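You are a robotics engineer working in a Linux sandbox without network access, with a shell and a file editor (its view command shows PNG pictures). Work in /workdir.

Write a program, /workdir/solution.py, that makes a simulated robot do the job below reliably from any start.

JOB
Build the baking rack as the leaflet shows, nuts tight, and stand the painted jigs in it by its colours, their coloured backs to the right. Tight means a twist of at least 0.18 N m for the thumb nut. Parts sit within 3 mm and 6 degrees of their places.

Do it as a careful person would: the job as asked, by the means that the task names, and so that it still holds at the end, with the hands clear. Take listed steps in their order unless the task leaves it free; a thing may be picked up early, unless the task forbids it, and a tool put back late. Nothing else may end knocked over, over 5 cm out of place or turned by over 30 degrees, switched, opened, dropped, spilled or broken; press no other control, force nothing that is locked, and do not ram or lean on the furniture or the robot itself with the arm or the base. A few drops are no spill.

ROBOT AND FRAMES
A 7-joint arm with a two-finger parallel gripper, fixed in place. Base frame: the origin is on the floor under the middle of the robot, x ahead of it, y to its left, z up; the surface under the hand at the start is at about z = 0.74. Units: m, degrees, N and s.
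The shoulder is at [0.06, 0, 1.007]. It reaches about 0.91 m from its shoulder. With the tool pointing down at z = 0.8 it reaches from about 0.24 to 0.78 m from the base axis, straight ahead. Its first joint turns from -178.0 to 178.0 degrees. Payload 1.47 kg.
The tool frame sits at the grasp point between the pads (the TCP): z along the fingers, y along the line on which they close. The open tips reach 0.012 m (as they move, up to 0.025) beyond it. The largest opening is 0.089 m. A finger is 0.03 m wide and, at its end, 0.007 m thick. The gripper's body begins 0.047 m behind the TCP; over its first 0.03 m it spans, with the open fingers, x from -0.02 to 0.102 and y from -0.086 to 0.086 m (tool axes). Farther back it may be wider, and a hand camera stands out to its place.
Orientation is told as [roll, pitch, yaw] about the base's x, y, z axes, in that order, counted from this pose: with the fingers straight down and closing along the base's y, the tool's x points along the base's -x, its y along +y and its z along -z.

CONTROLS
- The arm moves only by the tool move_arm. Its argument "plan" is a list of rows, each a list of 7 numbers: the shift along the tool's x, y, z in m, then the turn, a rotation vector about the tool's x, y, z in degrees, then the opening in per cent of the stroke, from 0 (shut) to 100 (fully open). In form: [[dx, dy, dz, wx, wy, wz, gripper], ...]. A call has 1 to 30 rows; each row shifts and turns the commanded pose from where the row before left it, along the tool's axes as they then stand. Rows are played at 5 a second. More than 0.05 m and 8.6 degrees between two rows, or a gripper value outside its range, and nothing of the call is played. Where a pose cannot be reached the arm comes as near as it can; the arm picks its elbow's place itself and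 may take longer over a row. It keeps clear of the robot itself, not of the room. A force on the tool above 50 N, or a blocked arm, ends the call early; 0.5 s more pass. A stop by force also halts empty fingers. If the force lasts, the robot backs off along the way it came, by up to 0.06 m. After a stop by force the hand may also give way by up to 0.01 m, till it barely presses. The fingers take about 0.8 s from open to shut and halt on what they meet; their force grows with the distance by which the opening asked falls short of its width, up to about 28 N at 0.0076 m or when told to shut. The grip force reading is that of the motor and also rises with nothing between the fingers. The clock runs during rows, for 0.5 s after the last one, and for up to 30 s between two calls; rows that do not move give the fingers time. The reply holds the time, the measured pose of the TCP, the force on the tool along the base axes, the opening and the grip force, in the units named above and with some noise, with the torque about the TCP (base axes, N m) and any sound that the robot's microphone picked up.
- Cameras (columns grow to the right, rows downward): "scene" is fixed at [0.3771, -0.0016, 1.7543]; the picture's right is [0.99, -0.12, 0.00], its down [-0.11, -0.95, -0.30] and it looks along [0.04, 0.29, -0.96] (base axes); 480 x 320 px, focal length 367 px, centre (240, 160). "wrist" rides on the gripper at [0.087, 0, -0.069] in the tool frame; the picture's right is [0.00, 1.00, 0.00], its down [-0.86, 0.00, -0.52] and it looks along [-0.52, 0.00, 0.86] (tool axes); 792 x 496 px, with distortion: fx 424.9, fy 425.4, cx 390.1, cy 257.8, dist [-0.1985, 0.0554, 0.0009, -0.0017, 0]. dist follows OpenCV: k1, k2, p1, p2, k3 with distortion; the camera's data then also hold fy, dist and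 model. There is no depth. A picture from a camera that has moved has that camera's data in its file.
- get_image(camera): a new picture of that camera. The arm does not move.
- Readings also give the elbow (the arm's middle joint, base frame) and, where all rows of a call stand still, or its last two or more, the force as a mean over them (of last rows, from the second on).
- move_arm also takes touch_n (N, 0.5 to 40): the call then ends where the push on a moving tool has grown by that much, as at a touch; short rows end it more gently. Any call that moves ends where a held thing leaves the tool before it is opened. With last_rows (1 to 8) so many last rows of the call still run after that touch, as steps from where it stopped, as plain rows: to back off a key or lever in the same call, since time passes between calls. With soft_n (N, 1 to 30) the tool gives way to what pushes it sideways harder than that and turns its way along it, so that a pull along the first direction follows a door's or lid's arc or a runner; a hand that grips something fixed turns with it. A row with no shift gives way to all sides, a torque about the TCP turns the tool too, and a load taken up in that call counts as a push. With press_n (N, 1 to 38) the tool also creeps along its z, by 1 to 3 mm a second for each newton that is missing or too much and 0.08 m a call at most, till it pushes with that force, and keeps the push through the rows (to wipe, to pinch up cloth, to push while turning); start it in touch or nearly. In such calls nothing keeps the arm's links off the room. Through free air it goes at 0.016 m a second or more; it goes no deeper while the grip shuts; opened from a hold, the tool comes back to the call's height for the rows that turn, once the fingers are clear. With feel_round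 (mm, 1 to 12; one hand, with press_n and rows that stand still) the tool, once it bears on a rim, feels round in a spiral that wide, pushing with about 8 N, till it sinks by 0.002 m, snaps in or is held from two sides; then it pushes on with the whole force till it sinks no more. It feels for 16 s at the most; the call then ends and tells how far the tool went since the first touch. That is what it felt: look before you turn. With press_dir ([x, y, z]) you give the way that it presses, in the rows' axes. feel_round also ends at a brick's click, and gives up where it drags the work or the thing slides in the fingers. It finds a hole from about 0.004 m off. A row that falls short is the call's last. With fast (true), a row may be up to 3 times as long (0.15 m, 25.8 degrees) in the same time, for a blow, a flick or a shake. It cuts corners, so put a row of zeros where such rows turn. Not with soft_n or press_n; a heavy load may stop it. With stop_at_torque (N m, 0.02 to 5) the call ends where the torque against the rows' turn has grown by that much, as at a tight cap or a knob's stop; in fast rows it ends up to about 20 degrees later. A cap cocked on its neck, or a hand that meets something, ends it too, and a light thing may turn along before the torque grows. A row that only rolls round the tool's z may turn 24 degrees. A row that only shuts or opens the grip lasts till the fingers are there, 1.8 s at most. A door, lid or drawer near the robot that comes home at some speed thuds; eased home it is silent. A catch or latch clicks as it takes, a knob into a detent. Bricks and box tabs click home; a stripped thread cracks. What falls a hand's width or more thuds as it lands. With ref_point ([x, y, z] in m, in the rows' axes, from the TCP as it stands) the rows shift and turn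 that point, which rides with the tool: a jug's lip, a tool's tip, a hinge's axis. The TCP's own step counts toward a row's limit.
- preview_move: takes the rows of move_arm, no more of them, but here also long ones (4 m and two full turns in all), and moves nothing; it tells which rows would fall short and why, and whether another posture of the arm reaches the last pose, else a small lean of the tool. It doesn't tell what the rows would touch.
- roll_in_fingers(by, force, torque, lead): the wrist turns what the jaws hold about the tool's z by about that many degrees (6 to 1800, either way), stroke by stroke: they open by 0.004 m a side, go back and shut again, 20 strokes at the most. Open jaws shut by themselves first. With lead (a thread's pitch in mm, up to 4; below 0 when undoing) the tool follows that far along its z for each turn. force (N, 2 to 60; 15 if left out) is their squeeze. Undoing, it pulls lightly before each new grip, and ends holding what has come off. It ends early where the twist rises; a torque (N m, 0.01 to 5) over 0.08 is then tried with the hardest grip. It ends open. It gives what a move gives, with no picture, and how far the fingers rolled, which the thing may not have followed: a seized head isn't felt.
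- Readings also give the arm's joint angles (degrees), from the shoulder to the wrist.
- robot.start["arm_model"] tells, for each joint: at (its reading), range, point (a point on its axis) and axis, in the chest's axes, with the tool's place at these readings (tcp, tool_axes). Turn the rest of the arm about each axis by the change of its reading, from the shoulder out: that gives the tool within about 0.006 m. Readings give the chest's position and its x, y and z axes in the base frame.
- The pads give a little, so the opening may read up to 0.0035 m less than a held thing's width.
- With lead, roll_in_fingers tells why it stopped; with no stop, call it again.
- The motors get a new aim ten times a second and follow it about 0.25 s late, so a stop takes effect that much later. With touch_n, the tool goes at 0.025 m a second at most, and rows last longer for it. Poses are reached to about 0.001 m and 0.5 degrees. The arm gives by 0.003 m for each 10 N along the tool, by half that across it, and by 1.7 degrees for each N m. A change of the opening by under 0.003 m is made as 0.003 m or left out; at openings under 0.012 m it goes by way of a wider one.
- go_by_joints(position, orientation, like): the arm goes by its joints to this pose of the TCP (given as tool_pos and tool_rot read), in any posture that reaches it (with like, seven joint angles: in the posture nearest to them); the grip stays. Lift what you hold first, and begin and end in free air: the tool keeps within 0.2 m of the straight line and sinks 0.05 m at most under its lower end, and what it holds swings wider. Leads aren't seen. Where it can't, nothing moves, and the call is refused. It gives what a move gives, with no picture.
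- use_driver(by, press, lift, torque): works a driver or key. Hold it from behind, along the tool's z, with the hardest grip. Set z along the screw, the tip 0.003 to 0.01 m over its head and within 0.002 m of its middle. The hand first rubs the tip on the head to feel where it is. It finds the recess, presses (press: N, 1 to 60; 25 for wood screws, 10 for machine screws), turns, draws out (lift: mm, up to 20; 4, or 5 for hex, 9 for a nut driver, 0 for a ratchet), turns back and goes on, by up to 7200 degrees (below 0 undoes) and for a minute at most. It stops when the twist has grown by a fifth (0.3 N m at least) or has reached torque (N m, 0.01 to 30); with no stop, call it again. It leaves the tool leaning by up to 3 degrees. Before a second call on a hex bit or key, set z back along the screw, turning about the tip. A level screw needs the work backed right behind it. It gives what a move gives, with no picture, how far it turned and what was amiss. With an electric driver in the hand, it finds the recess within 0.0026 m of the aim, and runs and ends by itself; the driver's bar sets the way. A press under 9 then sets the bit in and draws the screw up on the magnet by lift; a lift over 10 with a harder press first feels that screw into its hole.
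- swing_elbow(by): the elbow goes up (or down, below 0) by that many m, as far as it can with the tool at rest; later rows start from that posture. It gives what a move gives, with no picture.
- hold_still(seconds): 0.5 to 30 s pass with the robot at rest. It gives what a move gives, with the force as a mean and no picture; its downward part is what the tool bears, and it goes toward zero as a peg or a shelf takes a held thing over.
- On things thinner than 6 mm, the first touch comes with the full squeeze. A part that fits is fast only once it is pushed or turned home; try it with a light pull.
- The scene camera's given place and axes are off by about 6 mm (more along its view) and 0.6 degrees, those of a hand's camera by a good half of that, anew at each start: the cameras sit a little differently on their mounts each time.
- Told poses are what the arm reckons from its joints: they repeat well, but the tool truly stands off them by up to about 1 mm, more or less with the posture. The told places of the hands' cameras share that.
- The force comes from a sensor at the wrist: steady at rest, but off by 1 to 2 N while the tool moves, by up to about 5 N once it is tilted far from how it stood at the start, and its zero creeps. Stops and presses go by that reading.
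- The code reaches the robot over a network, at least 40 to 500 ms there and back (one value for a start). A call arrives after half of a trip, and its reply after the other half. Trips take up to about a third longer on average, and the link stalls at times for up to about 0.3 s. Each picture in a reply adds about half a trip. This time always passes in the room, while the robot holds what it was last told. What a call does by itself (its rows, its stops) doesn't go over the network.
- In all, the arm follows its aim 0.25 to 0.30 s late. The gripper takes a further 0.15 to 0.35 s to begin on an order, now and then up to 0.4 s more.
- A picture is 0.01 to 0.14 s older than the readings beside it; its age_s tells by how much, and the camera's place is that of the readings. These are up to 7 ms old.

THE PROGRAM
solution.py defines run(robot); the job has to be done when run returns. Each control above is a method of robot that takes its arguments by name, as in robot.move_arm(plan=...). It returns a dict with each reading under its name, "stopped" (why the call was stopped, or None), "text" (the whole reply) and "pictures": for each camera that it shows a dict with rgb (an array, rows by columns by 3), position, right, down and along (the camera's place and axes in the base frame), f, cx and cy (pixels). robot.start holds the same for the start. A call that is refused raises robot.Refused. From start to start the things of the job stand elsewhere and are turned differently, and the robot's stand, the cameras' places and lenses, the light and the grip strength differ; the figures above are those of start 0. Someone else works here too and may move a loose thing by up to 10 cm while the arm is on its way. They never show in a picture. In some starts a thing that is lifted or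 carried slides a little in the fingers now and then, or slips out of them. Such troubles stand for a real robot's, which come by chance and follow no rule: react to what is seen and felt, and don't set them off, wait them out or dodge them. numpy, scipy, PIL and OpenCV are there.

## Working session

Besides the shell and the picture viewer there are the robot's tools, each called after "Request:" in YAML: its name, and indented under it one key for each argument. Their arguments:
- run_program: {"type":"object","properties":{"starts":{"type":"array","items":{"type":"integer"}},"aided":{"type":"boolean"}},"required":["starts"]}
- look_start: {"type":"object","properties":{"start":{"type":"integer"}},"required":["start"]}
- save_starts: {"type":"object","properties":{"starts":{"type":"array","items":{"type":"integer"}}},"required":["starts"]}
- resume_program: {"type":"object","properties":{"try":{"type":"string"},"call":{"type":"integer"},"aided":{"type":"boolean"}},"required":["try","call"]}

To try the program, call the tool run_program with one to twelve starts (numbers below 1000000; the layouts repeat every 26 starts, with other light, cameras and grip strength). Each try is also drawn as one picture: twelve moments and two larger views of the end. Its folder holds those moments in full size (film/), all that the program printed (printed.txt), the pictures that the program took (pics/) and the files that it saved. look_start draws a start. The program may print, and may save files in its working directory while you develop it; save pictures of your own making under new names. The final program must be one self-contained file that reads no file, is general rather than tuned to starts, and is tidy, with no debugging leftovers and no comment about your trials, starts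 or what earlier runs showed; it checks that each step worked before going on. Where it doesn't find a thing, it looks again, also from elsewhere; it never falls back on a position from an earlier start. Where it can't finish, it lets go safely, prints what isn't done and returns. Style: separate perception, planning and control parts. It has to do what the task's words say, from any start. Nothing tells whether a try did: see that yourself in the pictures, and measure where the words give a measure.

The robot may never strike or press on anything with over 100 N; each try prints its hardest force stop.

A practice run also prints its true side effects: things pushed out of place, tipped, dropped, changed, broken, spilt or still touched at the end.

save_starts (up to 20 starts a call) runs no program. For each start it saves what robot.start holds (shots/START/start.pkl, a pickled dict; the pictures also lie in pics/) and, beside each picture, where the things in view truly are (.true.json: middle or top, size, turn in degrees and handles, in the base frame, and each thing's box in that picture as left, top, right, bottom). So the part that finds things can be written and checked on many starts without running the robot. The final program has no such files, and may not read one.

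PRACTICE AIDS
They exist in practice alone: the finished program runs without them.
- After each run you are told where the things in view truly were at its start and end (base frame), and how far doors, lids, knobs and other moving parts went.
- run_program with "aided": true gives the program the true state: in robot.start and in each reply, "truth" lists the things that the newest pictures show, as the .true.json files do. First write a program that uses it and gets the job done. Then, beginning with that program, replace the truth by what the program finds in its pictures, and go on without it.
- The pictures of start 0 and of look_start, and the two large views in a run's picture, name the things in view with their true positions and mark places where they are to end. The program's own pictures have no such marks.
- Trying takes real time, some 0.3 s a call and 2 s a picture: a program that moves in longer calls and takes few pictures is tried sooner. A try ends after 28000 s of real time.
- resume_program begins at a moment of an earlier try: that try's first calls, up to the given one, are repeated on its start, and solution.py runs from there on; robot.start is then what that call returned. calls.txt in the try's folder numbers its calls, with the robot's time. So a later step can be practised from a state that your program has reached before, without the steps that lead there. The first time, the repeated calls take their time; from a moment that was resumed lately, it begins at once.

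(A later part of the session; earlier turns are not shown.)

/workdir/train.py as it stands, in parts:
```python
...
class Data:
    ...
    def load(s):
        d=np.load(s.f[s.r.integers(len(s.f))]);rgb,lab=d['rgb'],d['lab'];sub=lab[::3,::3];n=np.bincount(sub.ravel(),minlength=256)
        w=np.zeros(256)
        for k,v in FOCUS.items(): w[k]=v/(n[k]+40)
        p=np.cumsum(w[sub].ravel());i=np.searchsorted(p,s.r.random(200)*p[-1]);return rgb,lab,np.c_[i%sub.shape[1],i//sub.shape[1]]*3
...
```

View /workdir/v/a.png

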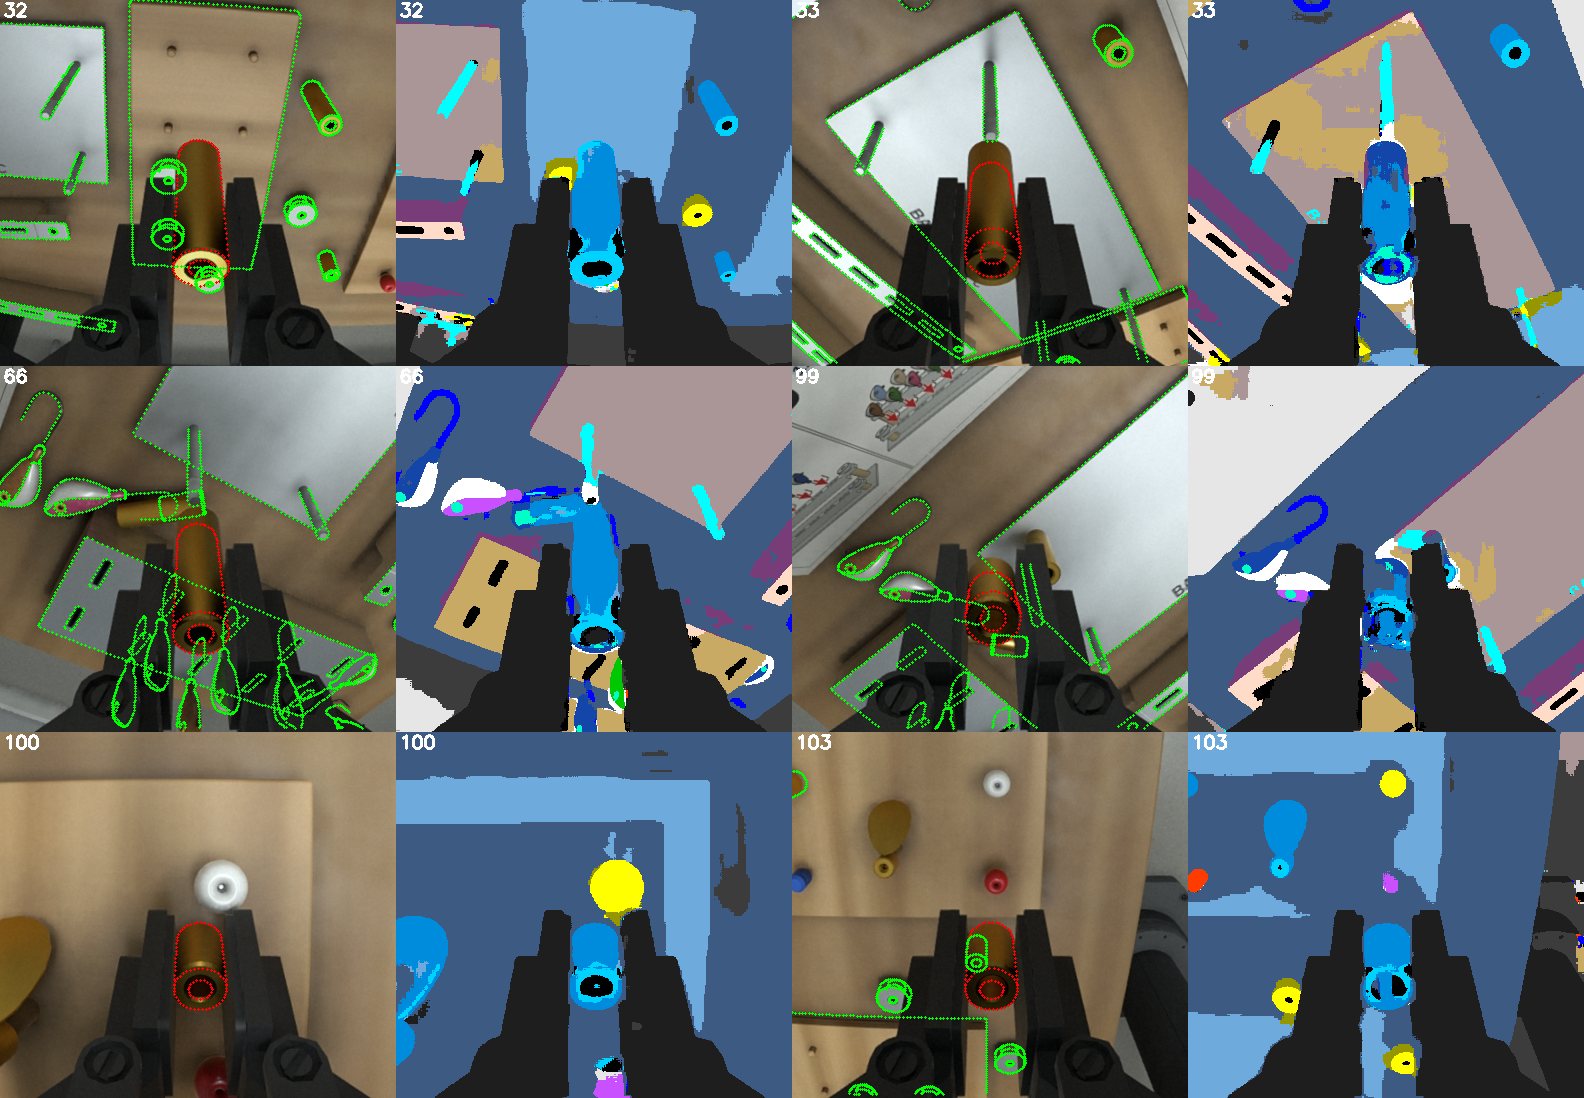

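```bash
cd /workdir && cat train1.log | tail -2; python - <<'E'
import pickle,numpy as np
L=pickle.load(open('runs/017_start0/log.pkl','rb'))
for n in (33,100):
    print(n,[t['name'] if 'name' in t else t for t in L[n]['truth']])
    for t in L[n]['truth'][:3]: print(t)
F=pickle.load(open('fit2.pkl','rb'));print([(k,round(float(s),2)) for k,T,s in F[0]]);print(F.keys())
E
cat offsee.py; cat train.py; tail -12 runs/017_start0/trace.txt | cut -c1-200
```

```text
19994 0.97 0.521 0.78
done 20581 0.5295249
33 ['baking stand', 'slotted bar', 'short spacer', 'short spacer', 'slotted bar', 'long spacer', 'long spacer', 'blue bait fish jig', 'bronze bait fish jig', 'pink bait fish jig', 'bronze bait fish jig', 'blue bait fish jig', 'bronze bait fish jig', 'green bait fish jig', 'pink bait fish jig', 'green bait fish jig']
{'name': 'baking stand', 'centre': [0.522, 0.269, 0.779], 'size': [0.25, 0.125, 0.078], 'yaw': -45.0, 'tilt': 0, 'foot_top_z': [0.74, 0.818]}
{'name': 'slotted bar', 'centre': [0.381, 0.115, 0.754], 'size': [0.236, 0.018, 0.028], 'yaw': -54.0, 'tilt': 0, 'foot_top_z': [0.74, 0.768]}
{'name': 'short spacer', 'centre': [0.53, 0.399, 0.752], 'size': [0.015, 0.015, 0.024], 'yaw': -160.0, 'tilt': 0, 'foot_top_z': [0.74, 0.764]}
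100 ['baking stand', 'slotted bar', 'short spacer', 'short spacer', 'slotted bar', 'long spacer', 'long spacer', 'blue bait fish jig', 'bronze bait fish jig', 'pink bait fish jig', 'bronze bait fish jig', 'blue bait fish jig', 'bronze bait fish jig', 'green bait fish jig', 'pink bait fish jig', 'green bait fish jig']
{'name': 'baking stand', 'centre': [0.522, 0.269, 0.779], 'size': [0.25, 0.125, 0.078], 'yaw': -45.0, 'tilt': 0, 'foot_top_z': [0.74, 0.818]}
{'name': 'slotted bar', 'centre': [0.381, 0.115, 0.754], 'size': [0.236, 0.018, 0.028], 'yaw': -54.0, 'tilt': 0, 'foot_top_z': [0.74, 0.768]}
{'name': 'short spacer', 'centre': [0.714, -0.132, 0.765], 'size': [0.015, 0.015, 0.024], 'yaw': 158.0, 'tilt': 15, 'foot_top_z': [0.751, 0.779]}
from offplan import *
import ds
def getviews(i,idx):
    L=ds.load(i);s=pickle.load(open(f'/workdir/shots/{i}/start.pkl','rb'));cam=WristCamera(s)
    return cam,s,[View(cam,L[k][1]) for k in idx]
def errs(t,u):
    T,U=t.pose,u.pose
    if t.shape in(LONG_SPACER,SHORT_SPACER): a=min(angle_between(T[:3,2],s*U[:3,2]) for s in(1,-1))
    elif t.shape is NUT: a=angle_between(T[:3,2],U[:3,2])
    elif t.shape in (JIG,STAND): a=turn_between(T,U)
    else: a=min(turn_between(T,U),turn_between(T@pose(rot(Z,180)),U))
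    return distance(t.centre,u.centre)*1e3,a
def compare(things,th):
    out=[];used=set()
    for t in things:
        u=min([u for u in th if u.shape is t.shape],key=lambda u:distance(u.centre,t.centre));d,a=errs(t,u)
        if d<10: used.add(u)
        if d>1.3 or a>(8 if t.shape in SMALL_PARTS else .6) or t.colour!=u.colour or t.quality<.4: out.append(f'{t.name}{"!"+u.colour if t.colour!=u.colour else ""} {d:.1f}/{a:.1f} q{t.quality:.2f}')
    return out+['MISS '+u.name for u in th if u not in used and u.shape is not LEAFLET]
if __name__=='__main__':
  for i in map(int,sys.argv[1:]):
    t0=time.time();cam,s,V=getviews(i,range(10));th,kin=load(i);t1=time.time()
    calibrate(cam,V[:3],[],(30,20,12,6,3))
    p=s['pictures']['scene'];a=np.array(p['position']);d=np.array(p['along']);aim=a+d*(.74-a[2])/d[2]
    sc=Scene(cam,kin.shoulder);assert sc.find_stand(V,aim,.25);sc.find_furniture(V);t2=time.time();sc.update(V);t3=time.time()
    he=ds.BA[i][0];c2=offset_between(cam.correction,np.eye(4))
    print(i,'t %.1f %.1f %.1f'%(t1-t0,t2-t1,t3-t2),'z%.1f'%(sc.table*1e3),((c2-he)*([1e3]*3+[57.3]*3)).round(1),len(sc.all(LEAFLET)),'; '.join(compare(sc.things,th)),flush=True)
import os,sys
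os.environ['OPENBLAS_NUM_THREADS']='1';os.environ['OMP_NUM_THREADS']='1'
import numpy as np,cv2,glob,pickle,time
cv2.setNumThreads(1)
from scipy.linalg.blas import sgemm
W_=(8,16,24,28,28);NC=22;HEAD=16;f4=np.float32
def prep(rgb):
    a=np.log(rgb.astype(f4)+16);l=a.mean(-1);return np.stack([(l-4.6)*1.5,(a[...,0]-a[...,2])*2-.5,(2*a[...,1]-a[...,0]-a[...,2])*3],-1)
def shapes():
    S={'c0':(27,W_[0])}
    for k in range(1,5): S[f'd{k}']=(4*W_[k-1],W_[k]);S[f'c{k}']=(9*W_[k],W_[k])
    for k in(3,2,1): S[f'u{k}']=(W_[k+1],W_[k]);S[f'e{k}']=(9*W_[k],W_[k])
    S['u0']=(W_[1],4*HEAD);S['s0']=(W_[0],HEAD);S['o']=(HEAD,NC);return S
def init():
    r=np.random.default_rng(0);P={}
    for k,(a,b) in shapes().items(): P[k]=(r.normal(size=(a,b))*np.sqrt((.4 if k[0] in'ce' and k!='c0' else 1.2)/a)).astype(f4);P[k+'b']=np.zeros(b,f4)
    return P
def rows3(x):
    B,H,W,C=x.shape;p=np.zeros((H+2,B,W+2,C),f4);p[1:-1,:,1:-1]=x.transpose(1,0,2,3)
    return np.ascontiguousarray(np.lib.stride_tricks.as_strided(p,(H+2,B,W,3*C),p.strides)).reshape(-1,3*C)
def conv(x,w):
    B,H,W,C=x.shape;r=rows3(x);n=B*H*W;s=B*W;w=w.reshape(3,3*C,-1);o=r[:n]@w[0]
    for k in(1,2): sgemm(1.,w[k].T,r[k*s:k*s+n].T,1.,o.T,overwrite_c=1)
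    return o.reshape(H,B,W,-1).transpose(1,0,2,3),r
def convb(g,w,r,need=True):
    B,H,W,D=g.shape;n=B*H*W;s=B*W;gt=np.ascontiguousarray(g.transpose(1,0,2,3)).reshape(n,D);gw=np.vstack([r[k*s:k*s+n].T@gt for k in range(3)])
    if not need: return None,gw
    return conv(g,np.ascontiguousarray(w.reshape(3,3,-1,D)[::-1,::-1].transpose(0,1,3,2)).reshape(9*D,-1))[0],gw
def s2d(x): B,H,W,C=x.shape;return x.reshape(B,H//2,2,W//2,2*C).transpose(0,1,3,2,4).reshape(B,H//2,W//2,4*C)
def d2s(x): B,H,W,C=x.shape;return x.reshape(B,H,W,2,C//2).transpose(0,1,3,2,4).reshape(B,2*H,2*W,C//4)
def mm(x,w): return (x.reshape(-1,x.shape[-1])@w).reshape(*x.shape[:-1],-1)
def up(x): return x.repeat(2,1).repeat(2,2)
def down(g): g=g[:,::2]+g[:,1::2];return g[:,:,::2]+g[:,:,1::2]
def relu(x): return np.maximum(x,0,out=x)
def fl(x): return x.reshape(-1,x.shape[-1])
def csum(g): g=fl(g);return np.ones(len(g),f4)@g
def forward(P,x,sel=None):
    K={};y,K['rc0']=conv(x,P['c0']);a=[relu(np.ascontiguousarray(y)+P['c0b'])]
    def res(h,n):
        y,K['r'+n]=conv(h,P[n]);K['h'+n]=h;o=h+y;o+=P[n+'b'];K['o'+n]=relu(o);return o
    for k in range(1,5):
        K[f's{k}']=s2d(a[-1]);a.append(res(relu(mm(K[f's{k}'],P[f'd{k}'])+P[f'd{k}b']),f'c{k}'))
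    b=a[4]
    for k in(3,2,1):
        K[f'b{k}']=b;b=res(relu(up(mm(b,P[f'u{k}'])+P[f'u{k}b'])+a[k]),f'e{k}')
    K['b0']=b;h=fl(d2s(mm(b,P['u0'])+P['u0b']));a0=fl(a[0])
    if sel is not None: h=h[sel];a0=a0[sel]
    h=relu(h+a0@P['s0']);K.update(a=a,h=h,a0=a0);return h@P['o']+P['ob'],K
def backward(P,K,g,sel):
    G={};a=K['a'];G['o']=K['h'].T@g;G['ob']=csum(g);g=(g@P['o'].T)*(K['h']>0);G['s0']=K['a0'].T@g;G['s0b']=0*P['s0b']
    full=np.zeros((a[0].size//W_[0],HEAD),f4);full[sel]=g;g0=g@P['s0'].T;g=s2d(full.reshape(*a[0].shape[:3],HEAD))
    G['u0']=fl(K['b0']).T@fl(g);G['u0b']=csum(g);g=mm(g,P['u0'].T);skip={}
    def res(g,n):
        g=g*(K['o'+n]>0);gx,G[n]=convb(g,P[n],K['r'+n]);G[n+'b']=csum(g);g+=gx;g*=K['h'+n]>0;return g
    for k in(1,2,3):
        skip[k]=g=res(g,f'e{k}');g=down(g);G[f'u{k}']=fl(K[f'b{k}']).T@fl(g);G[f'u{k}b']=csum(g);g=mm(g,P[f'u{k}'].T)
    for k in(4,3,2,1):
        g=res(g+skip[k] if k<4 else g,f'c{k}');G[f'd{k}']=fl(K[f's{k}']).T@fl(g);G[f'd{k}b']=csum(g);g=np.ascontiguousarray(d2s(mm(g,P[f'd{k}'].T)))
    fl(g)[sel]+=g0;g*=a[0]>0;G['c0']=convb(g,P['c0'],K['rc0'],False)[1];G['c0b']=csum(g);return G
def predict(P,rgb):
    x=prep(np.pad(rgb,((0,0),(4,4),(0,0)),'edge'))[None];z=forward(P,x)[0].reshape(496,800,NC)[:,4:-4];z=np.exp(z-z.max(2,keepdims=True));return z/z.sum(2,keepdims=True)
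SETS=np.zeros((256,NC),f4);SETS[np.arange(NC),np.arange(NC)]=1;SETS[22,:4]=1
CW=np.ones(256,f4);CW[[8,9,10,11,12,13,14,15,17,18,19,20]]=3;CW[16]=5;CW[255]=0
FOCUS={0:.3,1:.5,2:.5,3:.5,4:1,5:.7,6:1.3,7:.3,8:1,9:1.3,10:1.5,11:.5,12:1.5,13:.6,14:1.5,16:1,17:.5,18:1,19:.4,20:.4,21:.7,22:.9}
class Data:
    def __init__(s,files):
        s.f=files;s.r=np.random.default_rng();s.pool=[s.load() for _ in range(60)]
    def load(s):
        d=np.load(s.f[s.r.integers(len(s.f))]);rgb,lab=d['rgb'],d['lab'];sub=lab[::3,::3];n=np.bincount(sub.ravel(),minlength=256)
        w=np.zeros(256)
        for k,v in FOCUS.items(): w[k]=v/(n[k]+40)
        p=np.cumsum(w[sub].ravel());i=np.searchsorted(p,s.r.random(200)*p[-1]);return rgb,lab,np.c_[i%sub.shape[1],i//sub.shape[1]]*3
    def crop(s,S):
        r=s.r;rgb,lab,pts=s.pool[r.integers(len(s.pool))];c=pts[r.integers(200)]+r.uniform(-.35,.35,2)*S
        if r.random()<.3:
            A=np.diag([r.choice([-1,1]),1.]) if r.random()<.6 else np.array([[0,r.choice([-1,1])],[r.choice([-1,1]),0.]]);c=np.floor(c)+.5
        else:
            a=r.uniform(0,6.283);sc=np.exp(r.uniform(-.5,.45));A=sc*np.array([[np.cos(a),-np.sin(a)],[np.sin(a),np.cos(a)]])@np.diag([r.choice([-1,1])*np.exp(r.normal()*.06),1])
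        Mx=np.c_[A,c-A@[(S-1)/2,(S-1)/2]];x=cv2.warpAffine(rgb,Mx,(S,S),flags=cv2.INTER_CUBIC|16,borderMode=cv2.BORDER_REPLICATE).astype(f4);y=cv2.warpAffine(lab,Mx,(S,S),flags=cv2.INTER_NEAREST|16,borderValue=255)
        if r.random()<.35: x=cv2.GaussianBlur(x,(0,0),r.uniform(.4,1.2))
        m=x.mean(2,keepdims=True);x=np.maximum(m+(x-m)*f4(r.uniform(.87,1.15)),0)
        x=((x/128)**f4(np.exp(r.normal()*.09)))*(128*np.exp(r.normal()*.2+r.normal(size=3)*[.04,.02,.05])).astype(f4)
        if r.random()<.5: x+=r.standard_normal((S,S,3 if r.random()<.5 else 1),f4)*f4(r.uniform(0,4))
        edge=cv2.morphologyEx(y,cv2.MORPH_GRADIENT,np.ones((5,5)))>0
        return prep(x.clip(0,255)),y,CW[y]*np.where(edge,f4(3),f4(1))
    def batch(s,B,S):
        s.pool[s.r.integers(len(s.pool))]=s.load();return [np.array(v) for v in zip(*[s.crop(S) for _ in range(B)])]
if __name__=='__main__':
    out,minutes,lr0=sys.argv[1],float(sys.argv[2]),float(sys.argv[3]);P=pickle.load(open(sys.argv[4],'rb')) if len(sys.argv)>4 else init()
    print(sum(v.size for v in P.values()));D=Data(sorted(glob.glob('data/*.npz')));m={k:0*v for k,v in P.items()};v2={k:0*v for k,v in P.items()};t0=time.time();it=0;acc=[];last=t0
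    while (f:=(time.time()-t0)/60/minutes)<1:
        x,y,w=D.batch(8,112);y=y.ravel();w=w.ravel();pr=np.minimum(1,w*.1);sel=np.where(D.r.random(len(w),f4)<pr)[0];ws=(w[sel]/pr[sel]);ws/=ws.sum()
        z,K=forward(P,x,sel);p=np.exp(z-z.max(1,keepdims=True));p/=p.sum(1,keepdims=True);q=p*SETS[y[sel]]+f4(1e-12)*SETS[y[sel]];sq=q.sum(1,keepdims=True)
        G=backward(P,K,(p-q/sq)*ws[:,None],sel);it+=1;acc.append(-(np.log(sq[:,0])*ws).sum())
        gn=np.sqrt(sum((g*g).sum() for g in G.values()));cl=min(1,1.5/gn);lr=lr0*min(1,it/200)*(min(1,(1-f)/.6)*.99+.01)
        for k in P:
            g=G[k]*cl;m[k]+=.1*(g-m[k]);v2[k]+=.01*(g*g-v2[k]);P[k]-=(lr*(m[k]/(np.sqrt(v2[k]/(1-.99**it))+1e-7)+.02*P[k])).astype(f4)
        if time.time()-last>120: last=time.time();print(it,round(f,2),np.mean(acc).round(4),round(gn,2),flush=True);acc=[];pickle.dump(P,open(out,'wb'))
    pickle.dump(P,open(out,'wb'));print('done',it,np.mean(acc))
 901 209 PLAN rear left spacer :: pink jig@[-166.1, 22.8, -1.6] up0.01 q0.62 drag45/11.0
 908 210     see [182] stand q-0.37 ~pink jig[-1.5, 0.1, 2.3]q0.76
 908 210   !! approach Stale 
 914 212     see [183, 184] stand q0.27 ~pink jig[1.2, -0.1, -2.7]q0.64
 914 212 PLAN rear left spacer :: bronze jig@[-160.3, 2.2, -10.9] up0.06 q0.57 drag95/10.0
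 920 213     see [185] stand q-0.24
 920 213   !! approach Stale 
 926 215     see [186, 187] stand q0.31 -bronze jig ~bronze jig[2.5, 2.6, 2.9]q0.69
 932 216   !! travel Trouble the robot refused a move (it found no way there; nothing moved)
 945 217   !! travel Trouble the robot refused a move (it found no way there; nothing moved)
 949 217   !! travel Trouble the robot refused a move (it found no way there; nothing moved)
 949 217 ENDTraceback (most recent call last):
  File "<stdin>", line 6, in <module>
KeyError: 0
```

```bash
cd /workdir && cat offplan.py; grep -n "^def \|^class " eng.py fitrest.py ds.py; sed -n '/^def render/,/^def /p' eng.py; sed -n '/^def ground/,/^def /p' fitrest.py fitall.py eng.py| head -20
```

```text
import os;os.environ['OPENBLAS_NUM_THREADS']='1'
from sol import *
import pickle,time,sys
SH={'stand':STAND,'bar':BAR,'holder':HOLDER,'board':PEG_BOARD,'board2':OTHER_BOARD,'leaflet':LEAFLET,'short':SHORT_SPACER,'long':LONG_SPACER,'nut':NUT}
def load(i,f='/workdir/fit2.pkl'):
    A=pickle.load(open(f,'rb'))[i or 100]
    th=[Thing(SH.get(k,JIG),T.copy(),'' if k in SH else k) for k,T,sc in A if not(k=='nut' and sc<.45)]
    L=[t for t in th if t.shape is LEAFLET][0];th.append(Thing(LEAFLET,L.pose@pose(p=(.62,0,0))))
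    for t in th:
        if t.shape in SMALL_PARTS:
            if t.shape is not JIG and abs(t.pose[2,2])>.995: t.pose[:3,:3]=turn_onto(t.pose[:3,2],Z*np.sign(t.pose[2,2]))@t.pose[:3,:3]
            low=t.skin[:,2].min()-.74
            if low<.002: t.pose[2,3]-=low
    return th,Kinematics(pickle.load(open(f'/workdir/shots/{i}/start.pkl','rb')))
class Sc:
    table=.74
    def __init__(s,th,i): s.things=th;s.stand=s.all(STAND)[0];s.F=s.all(LEAFLET)[0].pose@pose(p=(.014-.095*(i==5),-.1243,0))
    def all(s,sh): return [t for t in s.things if t.shape is sh]
    def on_table(s,p): q=apply(inverse(s.F),p);return (q[...,0]>-.317)&(q[...,1]>-.244)&(q[...,1]<.25)&(q[...,0]<.35)
    def others(s,*t): return [x for x in s.things if x not in t]
    def in_work_area(s,p): return apply(inverse(s.F),p)[...,0]<.345
    slots=Scene.slots
tilt=lambda T:round(np.degrees(np.arccos(-T[2,2]*.9999)))
def desc(p):
    if isinstance(p,Slide): return f"{'pull' if p.grasp else 'drag'}{distance(p.end[:3,3],p.pick.tool[:3,3])*1e3:.0f},{turn_between(p.end,p.pick.tool):.0f}/{p.cost:.1f}"
    return f"{'F' if p.goal.final else p.goal.base.shape.name[0].upper() if p.goal.base else 'T'}{tilt(p.pick.tool)}>{tilt(p.place.tool)}/{p.cost:.1f}"
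if __name__=='__main__':
  for i in map(int,sys.argv[1:]):
    th,kin=load(i);sc=Sc(th,i);steps=leaflet_steps();st=Strategy(kin,sc,steps);t0=time.time();out=[];q=kin.home
    for step in steps:
        todo=list(step)
        while todo:
            pl=st.next_place(todo);todo.remove(pl);log=[]
            if not any(map(pl.takes,th)): out.append('none:'+pl.shape.name);pl.part=1;continue
            for n in range(12):
                m=st.next_move(pl)
                if not m: pickle.dump(([(t.name,t.pose,t.built_in) for t in th],pl.name),open(f'v/fail{i}.pkl','wb'));log.append('FAIL%s'%[(apply(inverse(sc.F),t.centre)*1e3).round().tolist() for t in filter(pl.takes,th)]);break
                log.append(('' if pl.takes(m.part) else '*')+desc(m));m.part.handled+=1
                if isinstance(m,Slide):
                    M=m.end@inverse(m.pick.tool)
                    for t in ([sc.stand]+[t for t in th if t.built_in] if m.grasp else [m.part]): t.pose=M@t.pose
                    if m.grasp: sc.stand.handled+=1;log[-1]+='>%.0f'%(st.overreach(sc.stand.pose)*1e3)
                    continue
                P=st.planner(m.part)
                if not P.reach.route(q,m.pick.posture,hand_between(.03,.03)): log.append('NOROUTE1')
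                if not P.reach.route(m.pick.posture,m.place.posture,P.loaded_hand(m.grasp)): log.append('NOROUTE2')
                q=m.place.posture;m.part.pose=m.goal.pose@(inverse(JIG_ENTERING)@JIG_IN_SLOT if m.part.shape is JIG and m.goal.base else np.eye(4))
                if m.goal.final: m.part.built_in=True;pl.part=m.part;break
            else: log.append('LOOP')
            if len(log)>1 or not m or m.cost>2.5: out.append(pl.shape.name[0]+':'+' '.join(log))
    print(i,'%.0fs'%(time.time()-t0),' | '.join(out),flush=True)
eng.py:6:def circle(r,z,n=24,c=(0,0)):
eng.py:8:def rect(hx,hy,z,c=(0,0)):
eng.py:10:class Mesh:
eng.py:46:def stand(p=(124.8,62.3,7.7,106,36,-36,78,52.2,2.9)):
eng.py:51:def bar(p=(118,9.1,28,92.5,18,106,3.45,36,12,2.9)):
eng.py:56:def holder(p=(43.1,110.1,30.2,22,46,12,2.9)):
eng.py:61:def spacer(p=(7.05,23.6,3.2)):
eng.py:64:def nut(p=(12.4,12.1,2.9,-2.1,7,.6,7.4)):
eng.py:67:def board(p=(53.5,114,12)): return Mesh().box(p[0],p[1],0,p[2],BOARD,BOARD)
eng.py:68:def leaflet(p=(210,300)):
eng.py:73:def jig(p=JP):
eng.py:90:class Cam:
eng.py:105:def edges(cam,m,T,rng,skip=(),nohand=True):
eng.py:121:def allP(m): return np.vstack([m.P,m.WP])
eng.py:122:def fit(cams,m,T,ranges=(8,6,4,3,2,2),prior=(5e-3,5e-3,5e-3,.2,.2,.2),skip=(),T0=None):
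eng.py:136:def fitshape(mk,p,inst,step,sig=1.,ranges=(5,4,3,2,2,2),prior=(5e-3,5e-3,5e-3,.2,.2,.2),skip=(),nohand=True):
eng.py:157:def draw(cam,m,T,img,s=1,o=(0,0),col=(0,255,0)):
eng.py:162:def crop(cam,m,T,size=200,half=None):
eng.py:166:def cams(i):
eng.py:172:def sees(cs,p,margin=25):
eng.py:178:def tip_z(w): return np.interp(w,[0,.02,.03,.04,.053,.07,.0888],[.025,.0252,.0247,.0237,.0217,.018,.012])
eng.py:179:def fingers(p=(14,.8,0,15,0,7),w=.0888):
eng.py:187:def rays(cam):
eng.py:192:def render(cam,m,T,lab,dep,ids=None,id=0,back=BLUE):
fitrest.py:4:def mesh(k): return M['jig'] if k in COL else M[k]
fitrest.py:5:def tableframe(out):
fitrest.py:7:def sphere(n):
fitrest.py:9:def scene(c,out,skip=()):
fitrest.py:14:def ground(c,F,z=0):
fitrest.py:16:def rest(i,out):
ds.py:3:def load(i):
ds.py:5:def truth(i):
ds.py:13:def proj(im,P):
ds.py:19:def views(i):
ds.py:24:def ortho(im,o,ex,ey,x0,x1,y0,y1,s=5,grid=10):
def render(cam,m,T,lab,dep,ids=None,id=0,back=BLUE):
    ray=rays(cam);F=(apply(T,np.array(m.F))-cam.p)@cam.R;N=np.cross(F[:,2]-F[:,0],F[:,3]-F[:,1]);d=(N*F.mean(1)).sum(1)
    t=np.linspace(0,1,12)[:-1,None,None,None];E=(F*(1-t)+np.roll(F,-1,1)*t).transpose(1,0,2,3).reshape(len(F),-1,3)
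    uv=cam.project(E@cam.R.T+cam.p);out=(E[...,2]<.01)|(np.linalg.norm(E[...,:2],axis=2)>1.6*E[...,2]);big=np.ptp(F,axis=1).max(1)>.1
    C=np.cross(F,np.roll(F,-1,1)).astype('f4')
    for k in np.where((d<0)&(big|~out.all(1)))[0]:
        if out[k].any() and big[k]: x0,y0,x1,y1=0,0,792,496
        else:
            q=uv[k][~out[k]];x0,y0=np.maximum(np.floor(q.min(0)-1).astype(int),0);x1,y1=np.minimum(np.ceil(q.max(0)+2).astype(int),(792,496))
        if x1<=x0 or y1<=y0: continue
        r=ray[y0:y1,x0:x1];s=r@np.vstack([C[k],N[k]]).T.astype('f4');z=d[k]/np.minimum(s[...,4],-1e-20)
        ok=(s[...,:4]<=1e-12).all(2)&(z<dep[y0:y1,x0:x1])&(s[...,4]<0)
        dep[y0:y1,x0:x1][ok]=z[ok];lab[y0:y1,x0:x1][ok]=back if m.L[k]==BACK else m.L[k]
        if ids is not None: ids[y0:y1,x0:x1][ok]=id
    for w in m.wires:
        w=np.array(w)*MM;P=apply(T,np.vstack([np.linspace(a,b,14) for a,b in zip(w,w[1:])]));Xc=(P-cam.p)@cam.R
        for (u,v),(x,y,z) in zip(cam.project(P),Xc):
            if z<.03 or np.hypot(x,y)>1.6*z or not(4<u<787 and 4<v<491): continue
            r=max(.8,.0007*425/z);x0,y0=int(u)-3,int(v)-3;yy,xx=np.mgrid[y0:y0+8,x0:x0+8];ok=((xx-u)**2+(yy-v)**2<r*r)&(z-.0007<dep[y0:y0+8,x0:x0+8])
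            dep[y0:y0+8,x0:x0+8][ok]=z-.0007;lab[y0:y0+8,x0:x0+8][ok]=WIRE
            if ids is not None: ids[y0:y0+8,x0:x0+8][ok]=id
def ground(c,F,z=0):
    Fi=inverse(F);r=rays(c)@(Fi[:3,:3]@c.R).T.astype('f4');o=apply(Fi,c.p);return o+r*((z-o[2])/np.minimum(r[...,2:],-1e-3))
def rest(i,out):
```

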